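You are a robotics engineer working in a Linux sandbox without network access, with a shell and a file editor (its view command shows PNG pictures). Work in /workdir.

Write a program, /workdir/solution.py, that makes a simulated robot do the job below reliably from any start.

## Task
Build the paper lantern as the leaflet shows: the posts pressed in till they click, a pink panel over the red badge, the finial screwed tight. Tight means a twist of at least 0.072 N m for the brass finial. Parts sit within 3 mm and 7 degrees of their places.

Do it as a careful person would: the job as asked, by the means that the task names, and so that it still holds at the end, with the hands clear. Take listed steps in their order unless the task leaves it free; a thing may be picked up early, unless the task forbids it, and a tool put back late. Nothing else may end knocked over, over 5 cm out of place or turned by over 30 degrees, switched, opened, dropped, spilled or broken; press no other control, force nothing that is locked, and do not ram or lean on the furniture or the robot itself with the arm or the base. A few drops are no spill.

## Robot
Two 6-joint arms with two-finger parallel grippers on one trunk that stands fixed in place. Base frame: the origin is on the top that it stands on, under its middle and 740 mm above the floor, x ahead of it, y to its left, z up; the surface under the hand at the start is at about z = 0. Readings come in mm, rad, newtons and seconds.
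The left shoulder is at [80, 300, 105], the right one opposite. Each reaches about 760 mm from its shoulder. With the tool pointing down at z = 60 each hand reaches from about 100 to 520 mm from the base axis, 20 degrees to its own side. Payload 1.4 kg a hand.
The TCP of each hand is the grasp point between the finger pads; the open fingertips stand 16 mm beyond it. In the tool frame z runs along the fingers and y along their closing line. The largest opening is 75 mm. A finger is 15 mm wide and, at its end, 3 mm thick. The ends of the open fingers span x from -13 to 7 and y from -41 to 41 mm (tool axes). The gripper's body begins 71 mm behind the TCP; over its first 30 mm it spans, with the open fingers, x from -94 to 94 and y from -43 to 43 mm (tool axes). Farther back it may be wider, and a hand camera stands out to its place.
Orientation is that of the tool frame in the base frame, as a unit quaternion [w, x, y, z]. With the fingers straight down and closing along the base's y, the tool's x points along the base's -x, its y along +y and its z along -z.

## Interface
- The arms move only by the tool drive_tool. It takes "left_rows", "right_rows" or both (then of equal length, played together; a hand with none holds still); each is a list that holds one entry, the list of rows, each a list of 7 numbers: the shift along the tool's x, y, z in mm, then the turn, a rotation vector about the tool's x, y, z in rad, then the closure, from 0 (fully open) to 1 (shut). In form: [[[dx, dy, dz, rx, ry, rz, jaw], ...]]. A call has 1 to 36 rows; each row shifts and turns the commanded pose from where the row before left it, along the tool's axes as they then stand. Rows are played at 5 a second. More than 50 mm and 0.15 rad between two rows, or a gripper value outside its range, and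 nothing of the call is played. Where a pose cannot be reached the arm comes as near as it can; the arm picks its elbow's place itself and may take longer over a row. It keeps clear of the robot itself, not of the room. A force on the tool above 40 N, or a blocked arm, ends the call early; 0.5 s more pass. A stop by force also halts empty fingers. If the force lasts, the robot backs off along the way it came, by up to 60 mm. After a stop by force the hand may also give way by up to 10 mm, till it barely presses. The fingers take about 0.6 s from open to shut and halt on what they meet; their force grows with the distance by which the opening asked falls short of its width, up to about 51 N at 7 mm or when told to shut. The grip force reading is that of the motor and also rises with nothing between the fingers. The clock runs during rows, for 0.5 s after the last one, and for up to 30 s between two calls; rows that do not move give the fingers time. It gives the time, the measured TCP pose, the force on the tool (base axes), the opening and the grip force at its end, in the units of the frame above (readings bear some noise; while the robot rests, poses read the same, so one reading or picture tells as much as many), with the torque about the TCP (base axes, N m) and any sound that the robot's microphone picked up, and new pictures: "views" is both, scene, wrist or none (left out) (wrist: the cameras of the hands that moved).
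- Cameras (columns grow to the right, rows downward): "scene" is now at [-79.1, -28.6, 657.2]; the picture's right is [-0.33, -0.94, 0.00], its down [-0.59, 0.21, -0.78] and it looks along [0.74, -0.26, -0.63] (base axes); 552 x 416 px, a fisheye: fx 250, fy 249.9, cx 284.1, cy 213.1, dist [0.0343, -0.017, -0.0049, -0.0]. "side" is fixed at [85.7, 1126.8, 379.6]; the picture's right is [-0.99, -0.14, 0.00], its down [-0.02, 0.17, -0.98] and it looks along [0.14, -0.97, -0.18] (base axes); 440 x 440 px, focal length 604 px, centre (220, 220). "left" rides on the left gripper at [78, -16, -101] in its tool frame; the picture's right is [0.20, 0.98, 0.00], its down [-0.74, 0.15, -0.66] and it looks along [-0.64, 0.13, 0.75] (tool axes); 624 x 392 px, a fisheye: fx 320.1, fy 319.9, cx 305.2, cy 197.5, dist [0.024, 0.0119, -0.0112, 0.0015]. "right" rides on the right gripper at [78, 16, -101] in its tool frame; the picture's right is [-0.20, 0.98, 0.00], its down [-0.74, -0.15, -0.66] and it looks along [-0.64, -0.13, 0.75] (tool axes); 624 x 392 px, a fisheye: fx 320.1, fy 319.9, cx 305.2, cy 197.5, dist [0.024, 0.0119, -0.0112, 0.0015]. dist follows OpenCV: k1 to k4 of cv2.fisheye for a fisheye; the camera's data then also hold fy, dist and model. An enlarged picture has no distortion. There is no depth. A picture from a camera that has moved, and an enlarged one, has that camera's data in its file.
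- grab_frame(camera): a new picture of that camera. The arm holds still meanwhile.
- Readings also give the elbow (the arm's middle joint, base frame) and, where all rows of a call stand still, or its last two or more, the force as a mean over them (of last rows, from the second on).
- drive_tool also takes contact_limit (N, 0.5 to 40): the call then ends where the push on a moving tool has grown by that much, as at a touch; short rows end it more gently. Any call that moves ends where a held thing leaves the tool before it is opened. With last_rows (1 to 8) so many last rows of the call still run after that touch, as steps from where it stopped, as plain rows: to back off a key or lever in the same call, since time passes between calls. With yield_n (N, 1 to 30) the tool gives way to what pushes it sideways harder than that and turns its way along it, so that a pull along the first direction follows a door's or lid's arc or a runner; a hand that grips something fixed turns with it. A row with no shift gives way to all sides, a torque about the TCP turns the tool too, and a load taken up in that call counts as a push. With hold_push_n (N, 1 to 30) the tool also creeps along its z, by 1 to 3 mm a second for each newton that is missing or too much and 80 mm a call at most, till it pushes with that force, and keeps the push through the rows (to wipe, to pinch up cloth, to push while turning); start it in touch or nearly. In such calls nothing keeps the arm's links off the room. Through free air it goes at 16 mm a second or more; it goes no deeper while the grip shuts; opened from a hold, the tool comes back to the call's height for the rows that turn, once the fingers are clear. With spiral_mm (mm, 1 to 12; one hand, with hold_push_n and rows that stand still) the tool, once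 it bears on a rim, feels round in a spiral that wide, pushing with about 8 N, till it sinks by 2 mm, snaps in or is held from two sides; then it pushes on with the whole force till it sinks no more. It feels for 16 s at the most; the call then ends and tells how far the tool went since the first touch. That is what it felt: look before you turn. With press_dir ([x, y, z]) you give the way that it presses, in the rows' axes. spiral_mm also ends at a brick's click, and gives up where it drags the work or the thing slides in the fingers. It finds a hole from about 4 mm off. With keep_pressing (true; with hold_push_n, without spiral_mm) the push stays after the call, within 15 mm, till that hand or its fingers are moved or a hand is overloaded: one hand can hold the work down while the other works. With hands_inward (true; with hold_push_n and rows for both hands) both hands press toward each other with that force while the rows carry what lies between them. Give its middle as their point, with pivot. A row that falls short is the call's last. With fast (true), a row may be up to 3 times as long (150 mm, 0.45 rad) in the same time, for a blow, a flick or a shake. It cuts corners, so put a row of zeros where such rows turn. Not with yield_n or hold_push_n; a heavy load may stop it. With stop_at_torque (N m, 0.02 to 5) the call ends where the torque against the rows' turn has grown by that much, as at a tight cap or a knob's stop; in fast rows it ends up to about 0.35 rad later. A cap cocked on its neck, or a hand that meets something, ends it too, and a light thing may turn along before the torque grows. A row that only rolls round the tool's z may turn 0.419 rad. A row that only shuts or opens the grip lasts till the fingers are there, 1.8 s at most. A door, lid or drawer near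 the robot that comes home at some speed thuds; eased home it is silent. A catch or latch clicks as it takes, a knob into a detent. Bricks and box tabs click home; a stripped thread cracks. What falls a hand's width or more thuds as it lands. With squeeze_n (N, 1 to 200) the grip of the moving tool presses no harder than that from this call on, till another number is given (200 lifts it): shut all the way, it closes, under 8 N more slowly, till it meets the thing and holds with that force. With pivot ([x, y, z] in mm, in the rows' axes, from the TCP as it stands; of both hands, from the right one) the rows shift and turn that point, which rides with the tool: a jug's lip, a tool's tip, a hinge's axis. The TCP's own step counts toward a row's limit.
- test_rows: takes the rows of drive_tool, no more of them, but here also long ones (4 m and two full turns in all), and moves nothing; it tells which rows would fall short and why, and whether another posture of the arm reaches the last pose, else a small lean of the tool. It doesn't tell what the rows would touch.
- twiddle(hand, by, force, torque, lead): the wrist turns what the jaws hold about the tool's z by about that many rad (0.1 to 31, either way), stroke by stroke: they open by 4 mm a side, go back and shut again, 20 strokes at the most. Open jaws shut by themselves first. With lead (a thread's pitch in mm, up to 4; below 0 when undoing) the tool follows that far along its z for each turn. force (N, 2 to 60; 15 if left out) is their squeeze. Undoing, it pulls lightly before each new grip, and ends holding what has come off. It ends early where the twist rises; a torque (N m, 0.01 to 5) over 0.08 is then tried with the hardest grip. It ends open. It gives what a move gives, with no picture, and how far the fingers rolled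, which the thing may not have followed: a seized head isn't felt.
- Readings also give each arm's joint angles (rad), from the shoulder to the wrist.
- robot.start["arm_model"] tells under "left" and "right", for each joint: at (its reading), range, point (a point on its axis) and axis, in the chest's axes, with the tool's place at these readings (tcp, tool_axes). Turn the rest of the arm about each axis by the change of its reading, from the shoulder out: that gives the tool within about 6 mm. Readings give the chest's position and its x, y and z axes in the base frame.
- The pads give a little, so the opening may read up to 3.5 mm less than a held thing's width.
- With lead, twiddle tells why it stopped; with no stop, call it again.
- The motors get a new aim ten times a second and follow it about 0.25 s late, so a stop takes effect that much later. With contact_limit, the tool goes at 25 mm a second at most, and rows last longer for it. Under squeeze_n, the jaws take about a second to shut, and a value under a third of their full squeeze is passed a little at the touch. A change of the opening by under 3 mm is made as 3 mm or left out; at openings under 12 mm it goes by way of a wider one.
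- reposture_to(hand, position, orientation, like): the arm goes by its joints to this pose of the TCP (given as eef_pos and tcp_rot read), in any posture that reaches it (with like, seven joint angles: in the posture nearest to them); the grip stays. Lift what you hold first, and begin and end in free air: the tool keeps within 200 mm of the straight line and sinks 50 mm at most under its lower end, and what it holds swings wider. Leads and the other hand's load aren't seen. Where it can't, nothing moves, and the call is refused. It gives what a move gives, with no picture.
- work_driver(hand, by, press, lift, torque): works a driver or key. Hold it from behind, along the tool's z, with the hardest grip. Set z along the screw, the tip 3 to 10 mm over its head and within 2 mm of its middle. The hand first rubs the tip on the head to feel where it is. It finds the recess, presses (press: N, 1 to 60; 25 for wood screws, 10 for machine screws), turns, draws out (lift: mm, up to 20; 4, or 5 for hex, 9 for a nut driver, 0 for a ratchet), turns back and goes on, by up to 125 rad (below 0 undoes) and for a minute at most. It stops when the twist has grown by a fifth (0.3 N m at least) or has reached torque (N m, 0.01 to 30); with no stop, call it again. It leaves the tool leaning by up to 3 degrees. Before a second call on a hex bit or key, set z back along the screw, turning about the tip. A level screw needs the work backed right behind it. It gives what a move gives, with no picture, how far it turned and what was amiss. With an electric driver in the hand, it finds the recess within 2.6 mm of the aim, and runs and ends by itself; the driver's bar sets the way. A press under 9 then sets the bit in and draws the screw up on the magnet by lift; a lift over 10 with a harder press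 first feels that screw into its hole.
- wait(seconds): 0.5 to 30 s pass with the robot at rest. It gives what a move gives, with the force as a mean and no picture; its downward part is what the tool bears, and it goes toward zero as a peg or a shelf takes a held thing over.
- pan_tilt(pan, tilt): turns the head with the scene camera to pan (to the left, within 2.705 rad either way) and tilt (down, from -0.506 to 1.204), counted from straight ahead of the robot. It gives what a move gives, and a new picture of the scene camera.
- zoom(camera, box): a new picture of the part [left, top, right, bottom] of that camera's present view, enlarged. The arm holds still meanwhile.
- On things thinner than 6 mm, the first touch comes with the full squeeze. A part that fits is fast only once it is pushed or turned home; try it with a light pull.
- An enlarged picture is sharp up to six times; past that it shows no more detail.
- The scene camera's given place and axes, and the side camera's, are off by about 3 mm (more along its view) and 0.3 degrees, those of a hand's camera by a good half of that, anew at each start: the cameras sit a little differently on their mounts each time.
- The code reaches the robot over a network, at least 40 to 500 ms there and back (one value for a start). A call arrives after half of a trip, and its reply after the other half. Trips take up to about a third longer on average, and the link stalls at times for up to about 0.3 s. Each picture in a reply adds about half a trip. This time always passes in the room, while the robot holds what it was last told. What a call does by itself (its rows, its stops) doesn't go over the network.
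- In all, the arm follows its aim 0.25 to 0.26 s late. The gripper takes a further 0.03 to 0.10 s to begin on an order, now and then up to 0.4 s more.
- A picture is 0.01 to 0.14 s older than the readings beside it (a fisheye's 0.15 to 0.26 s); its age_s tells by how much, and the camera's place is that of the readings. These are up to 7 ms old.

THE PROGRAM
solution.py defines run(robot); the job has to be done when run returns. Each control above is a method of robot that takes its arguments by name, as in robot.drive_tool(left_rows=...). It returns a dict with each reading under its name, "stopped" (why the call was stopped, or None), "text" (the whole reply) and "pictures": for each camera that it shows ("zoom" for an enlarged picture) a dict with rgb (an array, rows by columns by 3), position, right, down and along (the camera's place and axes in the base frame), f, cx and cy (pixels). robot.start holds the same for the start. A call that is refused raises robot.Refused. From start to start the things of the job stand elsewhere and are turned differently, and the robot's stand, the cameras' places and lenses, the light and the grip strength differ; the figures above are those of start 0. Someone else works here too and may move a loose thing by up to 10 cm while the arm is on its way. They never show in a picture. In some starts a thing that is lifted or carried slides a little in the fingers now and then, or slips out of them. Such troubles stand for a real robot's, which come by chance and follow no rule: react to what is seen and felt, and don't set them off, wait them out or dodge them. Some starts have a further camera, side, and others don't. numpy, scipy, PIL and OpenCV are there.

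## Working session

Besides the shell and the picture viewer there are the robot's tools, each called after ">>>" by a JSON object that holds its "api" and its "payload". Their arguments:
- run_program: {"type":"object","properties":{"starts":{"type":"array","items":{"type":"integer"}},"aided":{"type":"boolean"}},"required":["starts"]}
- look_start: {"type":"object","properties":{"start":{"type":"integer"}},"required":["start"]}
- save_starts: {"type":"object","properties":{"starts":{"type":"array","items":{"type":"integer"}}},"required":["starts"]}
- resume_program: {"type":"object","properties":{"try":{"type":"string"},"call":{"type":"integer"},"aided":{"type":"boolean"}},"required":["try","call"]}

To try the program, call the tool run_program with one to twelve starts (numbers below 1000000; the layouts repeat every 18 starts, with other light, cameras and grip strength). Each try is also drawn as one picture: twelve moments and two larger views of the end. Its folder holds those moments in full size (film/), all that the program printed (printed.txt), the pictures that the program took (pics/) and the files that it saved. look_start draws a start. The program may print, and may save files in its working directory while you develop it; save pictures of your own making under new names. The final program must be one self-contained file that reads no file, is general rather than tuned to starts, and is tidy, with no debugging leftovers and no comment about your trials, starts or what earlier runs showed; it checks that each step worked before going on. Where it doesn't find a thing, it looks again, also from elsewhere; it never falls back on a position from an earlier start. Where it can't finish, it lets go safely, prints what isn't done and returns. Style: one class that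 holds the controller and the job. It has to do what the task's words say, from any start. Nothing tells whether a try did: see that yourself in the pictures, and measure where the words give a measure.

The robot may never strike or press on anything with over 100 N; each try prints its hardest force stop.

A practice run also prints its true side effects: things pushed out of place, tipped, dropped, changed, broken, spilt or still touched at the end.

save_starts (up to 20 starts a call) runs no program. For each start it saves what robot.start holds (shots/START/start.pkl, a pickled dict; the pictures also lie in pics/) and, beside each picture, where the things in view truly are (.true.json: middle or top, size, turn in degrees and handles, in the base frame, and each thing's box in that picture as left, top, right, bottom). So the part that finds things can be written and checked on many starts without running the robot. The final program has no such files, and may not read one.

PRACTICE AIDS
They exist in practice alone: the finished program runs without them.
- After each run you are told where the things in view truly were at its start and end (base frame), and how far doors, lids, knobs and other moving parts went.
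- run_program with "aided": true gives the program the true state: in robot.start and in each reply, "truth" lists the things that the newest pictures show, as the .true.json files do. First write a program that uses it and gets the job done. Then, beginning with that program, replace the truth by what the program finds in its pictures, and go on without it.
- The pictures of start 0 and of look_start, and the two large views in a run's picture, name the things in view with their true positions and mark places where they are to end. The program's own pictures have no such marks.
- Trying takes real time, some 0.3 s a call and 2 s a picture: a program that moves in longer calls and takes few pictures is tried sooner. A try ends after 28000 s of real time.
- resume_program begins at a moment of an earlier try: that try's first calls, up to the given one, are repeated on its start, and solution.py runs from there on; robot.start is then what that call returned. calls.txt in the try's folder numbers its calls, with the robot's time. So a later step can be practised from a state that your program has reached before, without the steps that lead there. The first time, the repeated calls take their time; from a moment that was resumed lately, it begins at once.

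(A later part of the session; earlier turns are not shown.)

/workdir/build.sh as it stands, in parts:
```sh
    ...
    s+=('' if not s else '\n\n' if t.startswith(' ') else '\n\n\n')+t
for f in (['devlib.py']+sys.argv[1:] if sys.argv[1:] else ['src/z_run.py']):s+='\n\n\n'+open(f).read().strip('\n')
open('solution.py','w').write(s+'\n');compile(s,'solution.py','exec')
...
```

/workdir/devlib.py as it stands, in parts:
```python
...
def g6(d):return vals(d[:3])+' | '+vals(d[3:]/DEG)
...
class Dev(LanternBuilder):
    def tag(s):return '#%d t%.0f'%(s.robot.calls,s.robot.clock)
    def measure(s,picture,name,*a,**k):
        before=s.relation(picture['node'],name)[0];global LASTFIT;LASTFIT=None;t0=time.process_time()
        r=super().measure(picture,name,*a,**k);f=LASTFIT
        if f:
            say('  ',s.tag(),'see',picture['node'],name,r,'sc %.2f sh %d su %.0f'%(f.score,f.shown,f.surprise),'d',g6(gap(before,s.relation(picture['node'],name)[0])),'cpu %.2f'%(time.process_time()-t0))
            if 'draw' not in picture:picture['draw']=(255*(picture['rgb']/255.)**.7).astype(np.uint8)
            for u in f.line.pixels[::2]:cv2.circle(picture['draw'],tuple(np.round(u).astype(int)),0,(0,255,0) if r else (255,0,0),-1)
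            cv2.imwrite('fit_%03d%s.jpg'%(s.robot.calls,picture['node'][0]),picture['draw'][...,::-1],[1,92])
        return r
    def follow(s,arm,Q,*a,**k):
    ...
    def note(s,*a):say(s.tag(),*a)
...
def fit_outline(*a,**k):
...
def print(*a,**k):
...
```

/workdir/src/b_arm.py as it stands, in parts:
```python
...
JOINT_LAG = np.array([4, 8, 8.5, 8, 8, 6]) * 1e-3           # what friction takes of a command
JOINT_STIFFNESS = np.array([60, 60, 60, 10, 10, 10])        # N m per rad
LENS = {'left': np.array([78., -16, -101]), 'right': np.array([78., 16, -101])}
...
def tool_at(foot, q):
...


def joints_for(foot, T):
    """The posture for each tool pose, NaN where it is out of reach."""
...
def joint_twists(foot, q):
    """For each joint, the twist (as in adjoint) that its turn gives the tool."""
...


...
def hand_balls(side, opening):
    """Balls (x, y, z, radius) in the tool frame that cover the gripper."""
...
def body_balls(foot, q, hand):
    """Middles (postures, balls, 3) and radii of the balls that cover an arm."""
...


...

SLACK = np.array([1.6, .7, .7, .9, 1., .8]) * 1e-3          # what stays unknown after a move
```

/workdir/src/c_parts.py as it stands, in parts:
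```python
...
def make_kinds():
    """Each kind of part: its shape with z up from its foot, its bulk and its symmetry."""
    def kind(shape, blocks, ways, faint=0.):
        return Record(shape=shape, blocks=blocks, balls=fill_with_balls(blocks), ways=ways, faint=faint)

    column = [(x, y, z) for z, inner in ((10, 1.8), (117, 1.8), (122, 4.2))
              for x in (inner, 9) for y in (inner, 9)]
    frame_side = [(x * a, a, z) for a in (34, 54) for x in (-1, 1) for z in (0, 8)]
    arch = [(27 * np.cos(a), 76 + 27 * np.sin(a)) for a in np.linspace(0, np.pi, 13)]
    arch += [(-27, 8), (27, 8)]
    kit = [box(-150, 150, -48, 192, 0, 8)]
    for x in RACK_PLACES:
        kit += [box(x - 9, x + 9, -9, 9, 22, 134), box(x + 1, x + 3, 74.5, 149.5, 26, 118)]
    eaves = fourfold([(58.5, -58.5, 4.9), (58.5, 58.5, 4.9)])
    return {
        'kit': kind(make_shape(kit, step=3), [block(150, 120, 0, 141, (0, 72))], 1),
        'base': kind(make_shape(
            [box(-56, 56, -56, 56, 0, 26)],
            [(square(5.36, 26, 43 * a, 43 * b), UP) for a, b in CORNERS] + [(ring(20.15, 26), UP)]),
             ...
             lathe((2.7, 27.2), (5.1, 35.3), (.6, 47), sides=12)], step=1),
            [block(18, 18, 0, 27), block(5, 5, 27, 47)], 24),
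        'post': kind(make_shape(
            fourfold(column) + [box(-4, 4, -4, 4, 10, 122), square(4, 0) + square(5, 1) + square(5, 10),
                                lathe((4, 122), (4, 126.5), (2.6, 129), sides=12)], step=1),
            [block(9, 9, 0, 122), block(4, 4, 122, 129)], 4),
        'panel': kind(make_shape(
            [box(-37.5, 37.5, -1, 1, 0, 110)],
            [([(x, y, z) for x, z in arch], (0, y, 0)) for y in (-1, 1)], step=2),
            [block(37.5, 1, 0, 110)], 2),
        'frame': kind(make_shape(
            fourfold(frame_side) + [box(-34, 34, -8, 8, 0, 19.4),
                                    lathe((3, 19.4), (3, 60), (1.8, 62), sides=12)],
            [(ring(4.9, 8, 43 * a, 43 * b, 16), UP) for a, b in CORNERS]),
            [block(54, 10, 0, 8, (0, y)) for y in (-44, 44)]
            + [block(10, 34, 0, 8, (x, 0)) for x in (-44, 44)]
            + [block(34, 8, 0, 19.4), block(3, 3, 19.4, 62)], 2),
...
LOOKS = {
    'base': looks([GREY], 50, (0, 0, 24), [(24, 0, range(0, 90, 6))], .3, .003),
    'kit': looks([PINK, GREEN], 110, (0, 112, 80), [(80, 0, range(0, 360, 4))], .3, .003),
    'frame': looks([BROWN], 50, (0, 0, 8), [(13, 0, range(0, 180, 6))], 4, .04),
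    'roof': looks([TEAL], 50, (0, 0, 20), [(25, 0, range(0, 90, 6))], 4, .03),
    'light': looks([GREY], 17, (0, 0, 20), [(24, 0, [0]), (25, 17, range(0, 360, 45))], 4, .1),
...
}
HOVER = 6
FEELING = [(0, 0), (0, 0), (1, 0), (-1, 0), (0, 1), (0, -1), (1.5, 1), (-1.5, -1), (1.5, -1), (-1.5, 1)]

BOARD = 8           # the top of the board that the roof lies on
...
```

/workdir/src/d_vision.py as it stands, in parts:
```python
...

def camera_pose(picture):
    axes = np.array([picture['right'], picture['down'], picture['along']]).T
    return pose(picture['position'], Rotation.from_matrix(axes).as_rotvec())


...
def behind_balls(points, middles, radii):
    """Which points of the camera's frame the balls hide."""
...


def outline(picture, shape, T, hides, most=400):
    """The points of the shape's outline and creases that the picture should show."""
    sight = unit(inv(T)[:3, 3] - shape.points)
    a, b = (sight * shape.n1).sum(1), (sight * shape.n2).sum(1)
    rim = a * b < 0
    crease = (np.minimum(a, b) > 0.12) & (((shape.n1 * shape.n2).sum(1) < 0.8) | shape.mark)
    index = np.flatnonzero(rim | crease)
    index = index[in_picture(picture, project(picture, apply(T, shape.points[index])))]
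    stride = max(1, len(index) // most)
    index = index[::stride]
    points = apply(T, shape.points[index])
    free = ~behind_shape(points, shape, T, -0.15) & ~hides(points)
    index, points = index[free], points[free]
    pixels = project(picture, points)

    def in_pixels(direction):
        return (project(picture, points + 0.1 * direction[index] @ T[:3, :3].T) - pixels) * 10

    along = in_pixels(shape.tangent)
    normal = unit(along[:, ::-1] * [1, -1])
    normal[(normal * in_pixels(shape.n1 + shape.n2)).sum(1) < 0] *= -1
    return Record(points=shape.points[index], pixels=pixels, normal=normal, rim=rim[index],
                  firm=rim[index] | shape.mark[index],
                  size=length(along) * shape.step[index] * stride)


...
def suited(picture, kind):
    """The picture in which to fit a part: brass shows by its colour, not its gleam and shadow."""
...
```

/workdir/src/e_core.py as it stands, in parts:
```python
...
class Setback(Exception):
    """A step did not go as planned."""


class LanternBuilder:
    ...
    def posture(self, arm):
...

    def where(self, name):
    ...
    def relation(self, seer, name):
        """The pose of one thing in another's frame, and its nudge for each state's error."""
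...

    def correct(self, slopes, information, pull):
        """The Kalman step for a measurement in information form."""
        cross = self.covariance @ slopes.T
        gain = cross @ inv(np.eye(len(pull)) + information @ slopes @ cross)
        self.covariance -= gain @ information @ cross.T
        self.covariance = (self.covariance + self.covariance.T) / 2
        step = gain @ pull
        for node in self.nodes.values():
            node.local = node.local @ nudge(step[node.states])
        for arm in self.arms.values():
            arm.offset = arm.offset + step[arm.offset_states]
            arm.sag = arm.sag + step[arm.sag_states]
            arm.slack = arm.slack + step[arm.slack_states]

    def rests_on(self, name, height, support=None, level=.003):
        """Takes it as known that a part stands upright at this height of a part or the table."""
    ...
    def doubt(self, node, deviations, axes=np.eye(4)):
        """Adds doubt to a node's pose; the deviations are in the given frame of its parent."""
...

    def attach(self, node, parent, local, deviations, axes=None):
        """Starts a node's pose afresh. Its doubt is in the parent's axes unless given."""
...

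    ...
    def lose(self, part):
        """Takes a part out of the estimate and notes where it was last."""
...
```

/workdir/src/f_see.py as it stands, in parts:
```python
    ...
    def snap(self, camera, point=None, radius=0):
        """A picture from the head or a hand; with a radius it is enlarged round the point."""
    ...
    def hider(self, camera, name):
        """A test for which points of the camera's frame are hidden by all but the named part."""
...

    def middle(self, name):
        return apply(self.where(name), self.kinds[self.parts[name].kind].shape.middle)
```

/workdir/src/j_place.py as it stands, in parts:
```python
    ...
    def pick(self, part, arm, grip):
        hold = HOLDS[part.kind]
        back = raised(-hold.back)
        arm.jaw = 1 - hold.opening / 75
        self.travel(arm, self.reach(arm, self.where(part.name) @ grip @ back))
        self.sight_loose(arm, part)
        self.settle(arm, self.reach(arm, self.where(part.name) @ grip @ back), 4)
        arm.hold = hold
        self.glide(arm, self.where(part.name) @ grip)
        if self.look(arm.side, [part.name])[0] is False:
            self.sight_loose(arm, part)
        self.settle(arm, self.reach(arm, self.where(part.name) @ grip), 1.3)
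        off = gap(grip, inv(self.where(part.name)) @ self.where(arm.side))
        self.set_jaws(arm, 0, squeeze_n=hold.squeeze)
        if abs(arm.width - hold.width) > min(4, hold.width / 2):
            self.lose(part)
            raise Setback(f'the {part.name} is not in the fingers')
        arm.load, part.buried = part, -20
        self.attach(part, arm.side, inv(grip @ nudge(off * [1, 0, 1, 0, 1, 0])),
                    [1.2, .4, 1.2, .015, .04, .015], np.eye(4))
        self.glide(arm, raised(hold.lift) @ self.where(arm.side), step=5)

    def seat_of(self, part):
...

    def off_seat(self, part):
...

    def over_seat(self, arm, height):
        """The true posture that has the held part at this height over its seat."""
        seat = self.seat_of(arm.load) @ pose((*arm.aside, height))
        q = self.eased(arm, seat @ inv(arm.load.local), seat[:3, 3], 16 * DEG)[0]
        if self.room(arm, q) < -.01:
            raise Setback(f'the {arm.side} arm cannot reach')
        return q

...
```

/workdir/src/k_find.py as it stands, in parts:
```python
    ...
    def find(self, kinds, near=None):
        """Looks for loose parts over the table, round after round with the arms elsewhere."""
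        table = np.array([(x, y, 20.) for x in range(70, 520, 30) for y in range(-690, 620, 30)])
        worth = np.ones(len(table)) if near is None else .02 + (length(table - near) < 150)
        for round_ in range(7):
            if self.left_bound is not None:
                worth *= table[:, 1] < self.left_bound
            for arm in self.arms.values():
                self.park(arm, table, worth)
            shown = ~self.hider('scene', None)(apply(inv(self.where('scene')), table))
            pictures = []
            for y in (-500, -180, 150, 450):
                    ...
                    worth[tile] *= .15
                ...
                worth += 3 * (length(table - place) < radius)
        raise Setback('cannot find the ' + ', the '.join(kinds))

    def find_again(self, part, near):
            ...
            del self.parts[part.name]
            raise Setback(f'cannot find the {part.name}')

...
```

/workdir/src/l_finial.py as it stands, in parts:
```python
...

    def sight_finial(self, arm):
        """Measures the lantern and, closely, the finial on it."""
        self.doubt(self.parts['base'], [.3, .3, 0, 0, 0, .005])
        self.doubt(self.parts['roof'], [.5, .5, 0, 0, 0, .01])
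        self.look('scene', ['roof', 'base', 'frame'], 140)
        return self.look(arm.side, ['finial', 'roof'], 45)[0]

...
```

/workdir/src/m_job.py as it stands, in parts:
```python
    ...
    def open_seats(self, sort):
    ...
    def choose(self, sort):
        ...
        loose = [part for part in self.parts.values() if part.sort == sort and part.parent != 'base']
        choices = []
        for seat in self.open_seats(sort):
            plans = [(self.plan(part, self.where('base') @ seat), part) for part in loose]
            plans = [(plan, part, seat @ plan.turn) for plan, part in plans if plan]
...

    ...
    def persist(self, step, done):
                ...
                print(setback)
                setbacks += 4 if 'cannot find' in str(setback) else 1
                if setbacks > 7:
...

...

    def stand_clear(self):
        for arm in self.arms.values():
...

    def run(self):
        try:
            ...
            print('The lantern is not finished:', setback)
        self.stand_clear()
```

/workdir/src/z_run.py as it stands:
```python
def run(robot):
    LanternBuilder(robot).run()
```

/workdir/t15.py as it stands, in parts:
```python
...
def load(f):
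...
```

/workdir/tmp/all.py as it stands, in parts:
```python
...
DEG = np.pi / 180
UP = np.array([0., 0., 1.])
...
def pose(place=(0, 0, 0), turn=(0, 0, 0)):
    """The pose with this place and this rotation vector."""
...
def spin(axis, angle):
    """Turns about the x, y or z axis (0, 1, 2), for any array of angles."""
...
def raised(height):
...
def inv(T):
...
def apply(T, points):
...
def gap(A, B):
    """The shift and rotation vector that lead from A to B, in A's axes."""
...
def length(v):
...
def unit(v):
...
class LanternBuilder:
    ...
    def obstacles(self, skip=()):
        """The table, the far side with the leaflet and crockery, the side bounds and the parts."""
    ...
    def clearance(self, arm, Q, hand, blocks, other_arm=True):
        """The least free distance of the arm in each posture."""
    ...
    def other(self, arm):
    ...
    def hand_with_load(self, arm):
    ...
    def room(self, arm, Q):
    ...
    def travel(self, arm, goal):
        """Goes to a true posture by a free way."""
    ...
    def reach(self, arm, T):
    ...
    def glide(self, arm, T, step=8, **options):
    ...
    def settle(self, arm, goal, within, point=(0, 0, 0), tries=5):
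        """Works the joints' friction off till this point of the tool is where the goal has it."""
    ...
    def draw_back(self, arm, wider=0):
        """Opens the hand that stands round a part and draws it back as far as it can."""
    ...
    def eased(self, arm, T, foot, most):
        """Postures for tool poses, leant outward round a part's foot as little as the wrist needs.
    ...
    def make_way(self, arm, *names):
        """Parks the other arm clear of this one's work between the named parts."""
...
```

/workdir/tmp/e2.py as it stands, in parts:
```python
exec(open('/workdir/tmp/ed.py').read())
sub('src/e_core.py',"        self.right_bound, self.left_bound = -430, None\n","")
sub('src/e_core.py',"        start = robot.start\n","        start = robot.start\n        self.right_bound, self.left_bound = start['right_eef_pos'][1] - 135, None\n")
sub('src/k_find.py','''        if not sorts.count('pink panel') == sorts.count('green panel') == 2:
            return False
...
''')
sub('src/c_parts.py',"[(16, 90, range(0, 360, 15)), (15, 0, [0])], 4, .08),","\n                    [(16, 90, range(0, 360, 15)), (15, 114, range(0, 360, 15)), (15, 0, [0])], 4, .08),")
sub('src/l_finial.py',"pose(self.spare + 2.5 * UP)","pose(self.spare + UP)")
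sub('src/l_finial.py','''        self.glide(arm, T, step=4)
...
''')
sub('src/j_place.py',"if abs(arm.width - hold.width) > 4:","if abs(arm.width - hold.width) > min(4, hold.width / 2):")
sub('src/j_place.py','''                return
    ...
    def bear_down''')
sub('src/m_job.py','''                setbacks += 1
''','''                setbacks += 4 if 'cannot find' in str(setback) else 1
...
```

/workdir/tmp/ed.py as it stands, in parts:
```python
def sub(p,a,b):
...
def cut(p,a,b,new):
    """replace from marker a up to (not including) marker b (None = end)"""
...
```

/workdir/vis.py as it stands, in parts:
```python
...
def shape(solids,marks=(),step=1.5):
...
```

View /workdir/tmp/m.png

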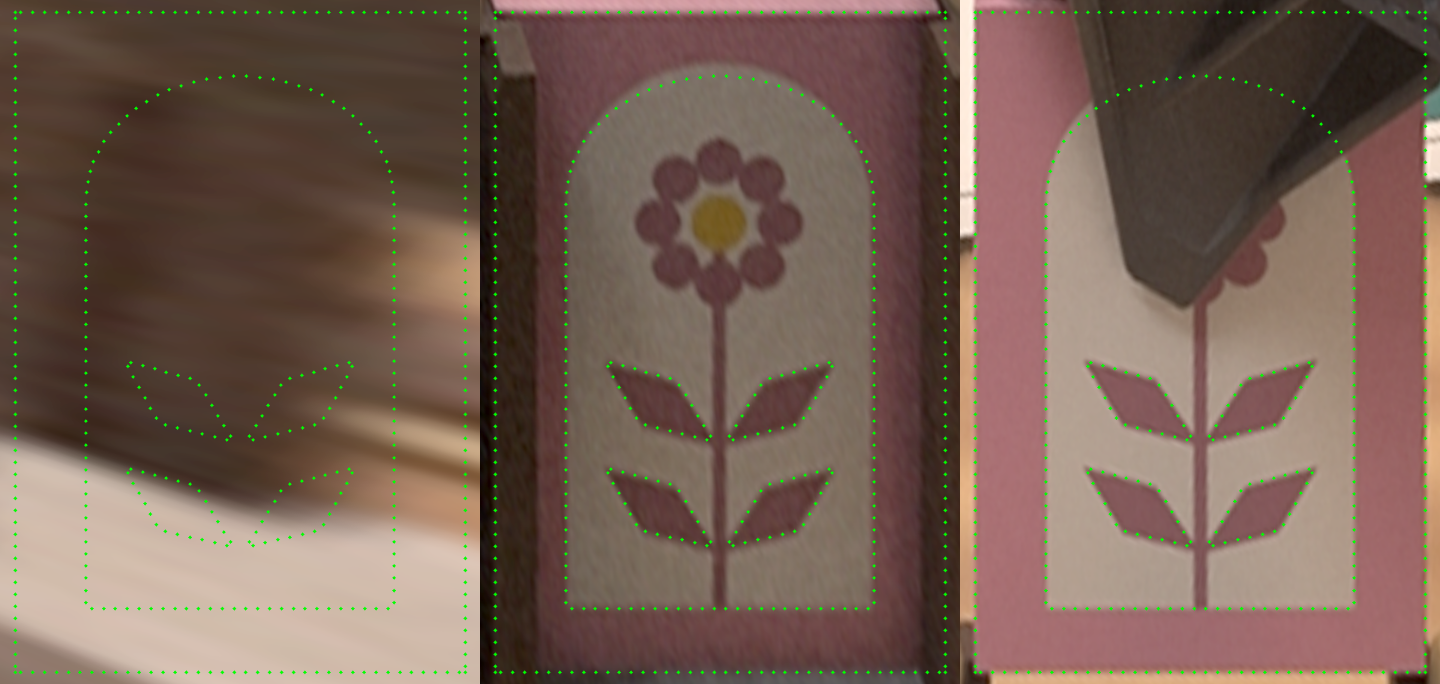

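```bash
cd /workdir; cat > tmp/e3.py <<'EOF'
exec(open('/workdir/tmp/ed.py').read())
sub('src/c_parts.py','''    arch = [(27 * np.cos(a), 76 + 27 * np.sin(a)) for a in np.linspace(0, np.pi, 13)]
    arch += [(-27, 8), (27, 8)]
''','''    arch = [(25.7 * np.cos(a), 78 + 23.4 * np.sin(a)) for a in np.linspace(0, np.pi, 13)]
    leaf = np.array([(19.2, 34.1), (7.3, 31), (1.1, 20.8), (13.5, 23.7)])
    prints = [arch + [(-25.7, 10.6), (25.7, 10.6)]]
    prints += [leaf * [way, 1] + [0, z] for way in (-1, 1) for z in (0, 17.7)]
''')
sub('src/c_parts.py',"[([(x, y, z) for x, z in arch], (0, y, 0)) for y in (-1, 1)], step=2),","[([(x, y, z) for x, z in mark], (0, y, 0)) for y in (-1, 1) for mark in prints], step=2),")
sub('src/c_parts.py',"HOVER = 6\n","HOVER = 6\nCANT = 9 * DEG\n")
sub('src/d_vision.py',"    crease = (np.minimum(a, b) > 0.12) & (((shape.n1 * shape.n2).sum(1) < 0.8) | shape.mark)","    crease = np.minimum(a, b) > np.where(shape.mark, .2, .12)\n    crease &= ((shape.n1 * shape.n2).sum(1) < 0.8) | shape.mark")
cut('src/f_see.py','    def measure(','    def middle(','''    def fit_part(self, picture, name, tries):
        """The best fit of a part within the present doubt, or None if too little of it shows."""
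        kind = self.parts[name].kind
        expected, slopes = self.relation(picture['node'], name)
        spread = slopes @ self.covariance @ slopes.T + np.diag(2 * FINEST) ** 2
        fit = fit_outline(suited(picture, kind), self.kinds[kind].shape, expected, spread,
                          self.hider(picture['node'], name), tries)
        return fit if fit and fit.shown >= 90 else None

    def measure(self, picture, name, least=0.55, tries=5):
        """Fits a part in the picture and, if it is there, corrects the whole estimate.

        Returns whether it is there, or None if the picture cannot tell.
        """
        kind, fit = self.parts[name].kind, self.fit_part(picture, name, tries)
        if not fit:
            return None
        if fit.score < least - self.kinds[kind].faint or fit.surprise > 60:
            return False
        expected, slopes = self.relation(picture['node'], name)
        away = gap(expected, fit.T)
        floor = FINEST + .04 * np.repeat(length(away.reshape(2, 3)), 3)
        if kind == 'panel' and abs(unit(inv(fit.T)[:3, 3] - 55 * UP)[1]) < .2:
            floor += [3, 0, 3, 0, .04, 0]
        soften = inv(np.eye(6) + fit.information * floor ** 2)
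        self.correct(slopes, soften @ fit.information, soften @ (fit.pull + fit.information @ away))
        return True

    def measure_movable(self, pictures, part, deviations, axes):
        """Measures a part that may have moved by so much, which it has if it then fits better."""
        kept = self.covariance.copy()
        near = [self.fit_part(picture, part.name, 3) for picture in pictures]
        self.doubt(part, deviations, axes)
        far = [fit and fit.score < .88 and self.fit_part(picture, part.name, 8)
               for fit, picture in zip(near, pictures)]
        gains = np.array([b.score - max(a.score, .45) if b else 0 for a, b in zip(near, far)])
        if gains.max() < .06:
            self.covariance, gains = kept, 0 * gains
        return [self.measure(pictures[k], part.name, tries=8) for k in np.argsort(-gains, kind='stable')]

''')
sub('src/b_arm.py',"SLACK = np.array([1.6, .7, .7, .9, 1., .8]) * 1e-3          # what stays unknown after a move\n","")
sub('src/b_arm.py',"JOINT_STIFFNESS =","SLACK = np.array([1.6, .7, .7, .9, 1., .8]) * 1e-3          # what stays unknown after a move\nJOINT_STIFFNESS =")
sub('src/d_vision.py',"def camera_pose(picture):","FINEST = np.array([.08, .08, .08, .0012, .0012, .0012])     # no fit is trusted beyond this\n\n\ndef camera_pose(picture):")
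sub('src/j_place.py',"[1.2, .4, 1.2, .015, .04, .015], np.eye(4))","[1.2, .3, 1.2, .008, .04, .008], np.eye(4))")
sub('src/j_place.py',"        arm.load, part.buried = part, -20\n","        arm.load, part.buried, part.origin = part, -20, self.where(arm.side)\n")
cut('src/j_place.py','    def over_seat(',None,'''    def over_seat(self, arm, height, cant=0, shift=0):
        """The true posture that has the held part at this height over its seat.

        With a cant, that is the height of its lower corner, which is shifted outward.
        """
        part, side = arm.load, np.sign(cant)
        corner = pose((side * self.kinds[part.kind].shape.half[0], 0, 0))
        lead = self.seat_of(part) @ pose((*arm.aside + (side * shift, 0), height)) @ corner
        q = self.eased(arm, lead @ spin(1, cant) @ inv(part.local @ corner), lead[:3, 3], 16 * DEG)[0]
        if self.room(arm, q) < -.01:
            raise Setback(f'the {arm.side} arm cannot reach')
        return q

    def lower(self, arm, height, step=3):
        """Moves the held part up or down over its seat."""
        here = self.height(arm.load)
        heights = np.linspace(here, height, 2 + int(abs(height - here) / step))[1:]
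        self.follow(arm, [self.over_seat(arm, h) for h in heights])

    def sight_lantern(self, pictures):
        """Measures the base, which any touch may have shifted, and what is fixed on it."""
        base = self.parts['base']
        self.doubt(base, [.3, .3, 0, 0, 0, .004], base.local)
        seen = self.measure_movable(pictures, base, [5, 5, 0, 0, 0, .06], base.local)
        seen += [self.measure(picture, part.name, tries=2) for picture in pictures
                 for part in self.parts.values() if part.parent == 'base' and part.kind in ('post', 'frame')]
        if False in seen and not any(seen):
            self.lose(base)
            raise Setback('the base is not where it was')

    def sight_load(self, arm):
        """Measures the lantern and the held part, which may have slid, with two cameras."""
        part = arm.load
        point = (self.middle(part.name) + self.seat_of(part)[:3, 3]) / 2
        pictures = self.snap('scene', point, 125), self.snap(arm.side)
        self.sight_lantern(pictures)
        self.doubt(part, [.7, .05, .7, .001, .015, .001])
        twirl = .08 if arm.hold.sides > 4 else .005
        return any(self.measure_movable(pictures, part, [5, .3, 5, .005, .08, twirl], np.eye(4)))

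    def show_face(self, arm, q):
        """Measures the held panel near this posture, but turned so that the head sees its face."""
        Q = q + self.random.normal(size=(400, 6)) * [.1, .12, .12, .15, .35, .5]
        Q = Q[self.room(arm, Q) > .03]
        Q = np.r_[[q], Q[self.clearance(arm, Q, self.hand_with_load(arm), self.obstacles([arm.load.name])) > 12]]
        middles, radii = body_balls(arm.foot.local, Q, hand_balls(arm.side, arm.width))
        eye, P = self.head[:3, 3], tool_at(arm.foot.local, Q) @ arm.load.local
        faces = apply(P, [(x, 0, z) for x in (-36, 0, 36) for z in (0, 20, 40, 60)]) - eye
        shown = [(~behind_balls(face, balls - eye, radii + 4)).mean() for face, balls in zip(faces, middles)]
        merit = np.minimum(shown * abs((unit(faces.mean(1)) * P[:, :3, 1]).sum(1)), .45) - .1 * length(Q - q)
        if merit[0] < min(.35, merit.max()):
            self.travel(arm, Q[merit.argmax()])
            self.sight_load(arm)

    def bear_down(self, arm, force, rest=2):
        """Bears down on the held part where it belongs."""
        q = self.over_seat(arm, 0)
        twists = joint_twists(arm.foot.local, q)
        foot = self.seat_of(arm.load)[:3, 3]
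        torques = -force * 1e-3 * (twists[:3] + np.cross(twists[3:].T, foot).T)[2]
        self.follow(arm, [q], rest, push=torques / JOINT_STIFFNESS)

    def line_up(self, arm, height, within, *canted):
        """Comes down to this height over the seat till the part is in line.

        So the joints already run the way they will when it enters.
        """
        Q = [self.over_seat(arm, height + h, *canted) for h in (7, 7, 4.5, 2, 0)]
        goal = (tool_at(arm.foot.local, Q[-1]) @ arm.load.local)[:3, 3]
        for _ in range(5):
            self.follow(arm, Q)
            if length((self.where(arm.load.name)[:3, 3] - goal) * [1, 1, .3]) < within:
                return
            arm.trim = np.clip(arm.trim + .6 * arm.missed, -.04, .04)

    def drop_in(self, arm, aside):
        """Lowers the held part straight into its opening. Tells if it went in."""
        hold = arm.hold
        self.travel(arm, self.over_seat(arm, hold.entry + HOVER + 3))
        self.sight_load(arm)
        arm.aside = aside
        self.line_up(arm, hold.entry + 4, hold.within * .8)
        self.lower(arm, max(hold.entry - 11, 0))
        return 'snap' in self.heard or self.height(arm.load) < max(hold.entry - 6, hold.entry / 2)

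    def slot_in(self, arm, aside):
        """Puts one corner of the held panel into its groove, bears it against the groove's floor
        and rights the panel as it sinks. Tells if it went in.
        """
        part, top = arm.load, arm.hold.entry
        canted = self.seat_of(part) @ raised(top + HOVER) @ spin(1, np.array([-CANT, CANT]))
        cant = (-CANT, CANT)[self.room(arm, joints_for(arm.foot.local, canted @ inv(part.local))).argmax()]
        self.show_face(arm, self.over_seat(arm, top + HOVER + 5, cant))
        self.travel(arm, self.over_seat(arm, top + HOVER + 5, cant))
        self.sight_load(arm)
        arm.aside = aside
        self.line_up(arm, top + 4, arm.hold.within, cant, -2)
        way = [(-1, 1, -2), (2, 1, -2), (4.5, 1, -2), (5, 1, -2), (5.5, 1, 1), (6, 1, 3.5), (6, 1, 3.5),
               (8, .7, 3.5), (11, .45, 3), (14, .25, 2)]
        self.follow(arm, [self.over_seat(arm, top - depth, cant * share, shift) for depth, share, shift in way])
        return self.height(part) + 37 * abs(self.off_seat(part)[4]) < top - 3.5

    def enter(self, arm):
        """Brings the held part into its opening, feeling a little to the sides if it is stopped."""
        part, hold = arm.load, arm.hold
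        for aside in hold.within * np.array(FEELING):
            arm.aside = np.zeros(2)
            if length(self.off_seat(part)[:2]) < 30 and self.height(part) < hold.entry + HOVER:
                self.lower(arm, hold.entry + HOVER + 4, step=5)
            if (self.slot_in if part.kind == 'panel' else self.drop_in)(arm, aside):
                return
        raise Setback(f'the {part.name} does not go in', weight=3)

    def press_in(self, arm):
        """Bears down on the held post, harder and harder, till it clicks."""
        for force in (8, 13, 18, 24, 30, 36, 42):
            if 'snap' not in self.heard:
                self.bear_down(arm, force)
        self.bear_down(arm, 0)
        if 'snap' not in self.heard:
            raise Setback(f'the {arm.load.name} does not click')

    def check_seat(self, arm, part):
        """Measures how a part that has been let go sits. If badly, it counts as loose again."""
        pictures = self.snap('scene', self.middle(part.name), 125), self.snap(arm.side)
        self.sight_lantern(pictures)
        seen = self.measure_movable(pictures, part, [2, 2, 6, .05, .05, .05], part.seat)
        if False in seen and not any(seen) and part.kind in LOOKS:
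            self.lose(part)
            raise Setback(f'the {part.name} is not in its place')
        off = gap(part.seat, part.local)
        if length(off[:3]) > 2.8 or length(off[3:]) > 6 * DEG:
            self.attach(part, None, self.where(part.name), [1, 1, 1, .01, .01, .02])
            raise Setback(f'the {part.name} sits badly')

    def place(self, arm):
        """Puts the held part on its seat, lets go and checks how it sits."""
        part, hold = arm.load, arm.hold
        self.heard = ''
        self.enter(arm)
        for height in [h for h in (82, 52, 26) if part.let_go + 9 < h < self.height(part)] + [part.let_go]:
            self.lower(arm, height, step=5)
            if self.height(part) > height + 7 and 'snap' not in self.heard:
                raise Setback(f'the {part.name} sticks')
        if part.kind == 'post':
            self.press_in(arm)
        elif hold.press:
            self.bear_down(arm, hold.press)
            self.bear_down(arm, 0)
        arm.load = None
        self.attach(part, 'base', part.seat, [.6, .6, .8, .008, .008, .015])
        self.draw_back(arm)
        self.check_seat(arm, part)

    def put_back(self, arm):
        """Sets the held part down where it was taken."""
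        part, hold = arm.load, arm.hold
        arm.aside = np.zeros(2)
        if part.seat is not None and length(self.off_seat(part)[:2]) < 30:
            self.lower(arm, hold.entry + HOVER + 4, step=5)
        over = self.reach(arm, raised(hold.lift) @ part.origin)
        self.travel(arm, over)
        self.settle(arm, over, 1)
        self.glide(arm, part.origin, step=4)
        self.lose(part)
        self.draw_back(arm)
''')
sub('src/e_core.py','''    """A step did not go as planned."""
''','''    """A step did not go as planned. The weight tells how much patience that takes."""

    def __init__(self, text, weight=1):
        super().__init__(text)
        self.weight = weight
''')
sub('src/m_job.py',"setbacks += 4 if 'cannot find' in str(setback) else 1","setbacks += setback.weight")
sub('src/k_find.py',"raise Setback('cannot find the ' + ', the '.join(kinds))","raise Setback('cannot find the ' + ', the '.join(kinds), weight=4)")
sub('src/k_find.py',"raise Setback(f'cannot find the {part.name}')","raise Setback(f'cannot find the {part.name}', weight=4)")
sub('src/m_job.py','''        choices = []
        for seat in self.open_seats(sort):
''','''        seats, choices = self.open_seats(sort), []
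        for part in loose:
            if part.parent is None and part.seat is not None and length(self.off_seat(part)[:2]) < 10:
                loose, seats = [part], [part.seat]
        for seat in seats:
''')
cut('src/m_job.py','    def stand_clear(','    def run(','''    def stand_clear(self, arm):
        if arm.load:
            self.put_back(arm)
        if arm.hold:
            self.draw_back(arm)
        if 'base' in self.parts:
            self.make_way(self.other(arm), 'base')

''')
sub('src/m_job.py','''        self.stand_clear()
''','''        for arm in self.arms.values():
            try:
                self.stand_clear(arm)
            except Setback as setback:
                print(setback)
''')
sub('src/l_finial.py','''        self.doubt(self.parts['base'], [.3, .3, 0, 0, 0, .005])
        self.doubt(self.parts['roof'], [.5, .5, 0, 0, 0, .01])
''','''        self.doubt(self.parts['base'], [.3, .3, 0, 0, 0, .005], self.where('base'))
        self.doubt(self.parts['roof'], [.5, .5, 0, 0, 0, .01])
''')
sub('devlib.py','''    def sight_finial(''','''    def slot_in(s,arm,*a):
        r=super().slot_in(arm,*a);s.note('   SLOT',r,'rel',g6(s.off_seat(arm.load)));return r
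    def measure_movable(s,pics,part,*a):
        before=part.local;r=super().measure_movable(pics,part,*a);d=gap(before,part.local)
        if length(d[:3])>2 or length(d[3:])>.025:s.note('=== MOVED',part.name,g6(d))
        return r
    def sight_finial(''')
EOF
python tmp/e3.py; ./build.sh full.py; cat > t17.py <<'EOF'
exec(open('dev.py').read())
class R: pass
import sys
class U(pickle.Unpickler):
    def find_class(s,m,n):
        return globals()[n] if n in globals() and m not in('builtins',) and 'numpy' not in m and m!='types' else super().find_class(m,n)
def restore(f):
    calls,d=U(open(f,'rb')).load();b=LanternBuilder.__new__(LanternBuilder);b.__dict__.update(d);b.kinds=make_kinds();return b
if __name__=='__main__':
    b=restore('runs/023_start0/ck_end.pkl');arm=b.arms['right']
    print(b.where('right'),list(b.parts),[(p.name,p.parent) for p in b.parts.values()],b.right_bound)
    print(b.clearance(arm,b.posture(arm),b.hand_with_load(arm),b.obstacles()))
EOF
python t17.py
```

```text
[[  -0.09   -0.99    0.05  309.65]
 [  -0.95    0.1     0.29 -149.76]
 [  -0.3    -0.02   -0.95  161.02]
 [   0.      0.      0.      1.  ]] ['base', 'post 1', 'pink panel 1', 'post 2', 'pink panel 2', 'post 3', 'green panel 3', 'post 4', 'green panel 4', 'frame', 'roof', 'finial', 'light'] [('base', None), ('post 1', 'base'), ('pink panel 1', 'right'), ('post 2', 'base'), ('pink panel 2', 'kit'), ('post 3', 'base'), ('green panel 3', 'kit'), ('post 4', 'base'), ('green panel 4', 'kit'), ('frame', None), ('roof', None), ('finial', None), ('light', 'base')] -774.36830799461
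[9.34]
```

```bash
cd /workdir && wc -l src/*.py devlib.py && cat build.sh full.py
```

```text
   103 src/a_geometry.py
   122 src/b_arm.py
   204 src/c_parts.py
   229 src/d_vision.py
   177 src/e_core.py
   103 src/f_see.py
   182 src/g_move.py
    69 src/h_plan.py
    68 src/i_hand.py
   206 src/j_place.py
   190 src/k_find.py
   216 src/l_finial.py
    89 src/m_job.py
     2 src/z_run.py
    91 devlib.py
  2051 total
#!/bin/bash
# build.sh [dev-tail]  : concatenates the sources
cd /workdir
python - "$@" <<'PY'
import glob,sys
s=''
for f in sorted(glob.glob('src/[a-y]_*.py')):
    t=open(f).read().strip('\n')
    s+=('' if not s else '\n\n' if t.startswith(' ') else '\n\n\n')+t
for f in (['devlib.py']+sys.argv[1:] if sys.argv[1:] else ['src/z_run.py']):s+='\n\n\n'+open(f).read().strip('\n')
open('solution.py','w').write(s+'\n');compile(s,'solution.py','exec')
PY
def run(robot):guarded(begin(robot),lambda b:b.run())
```

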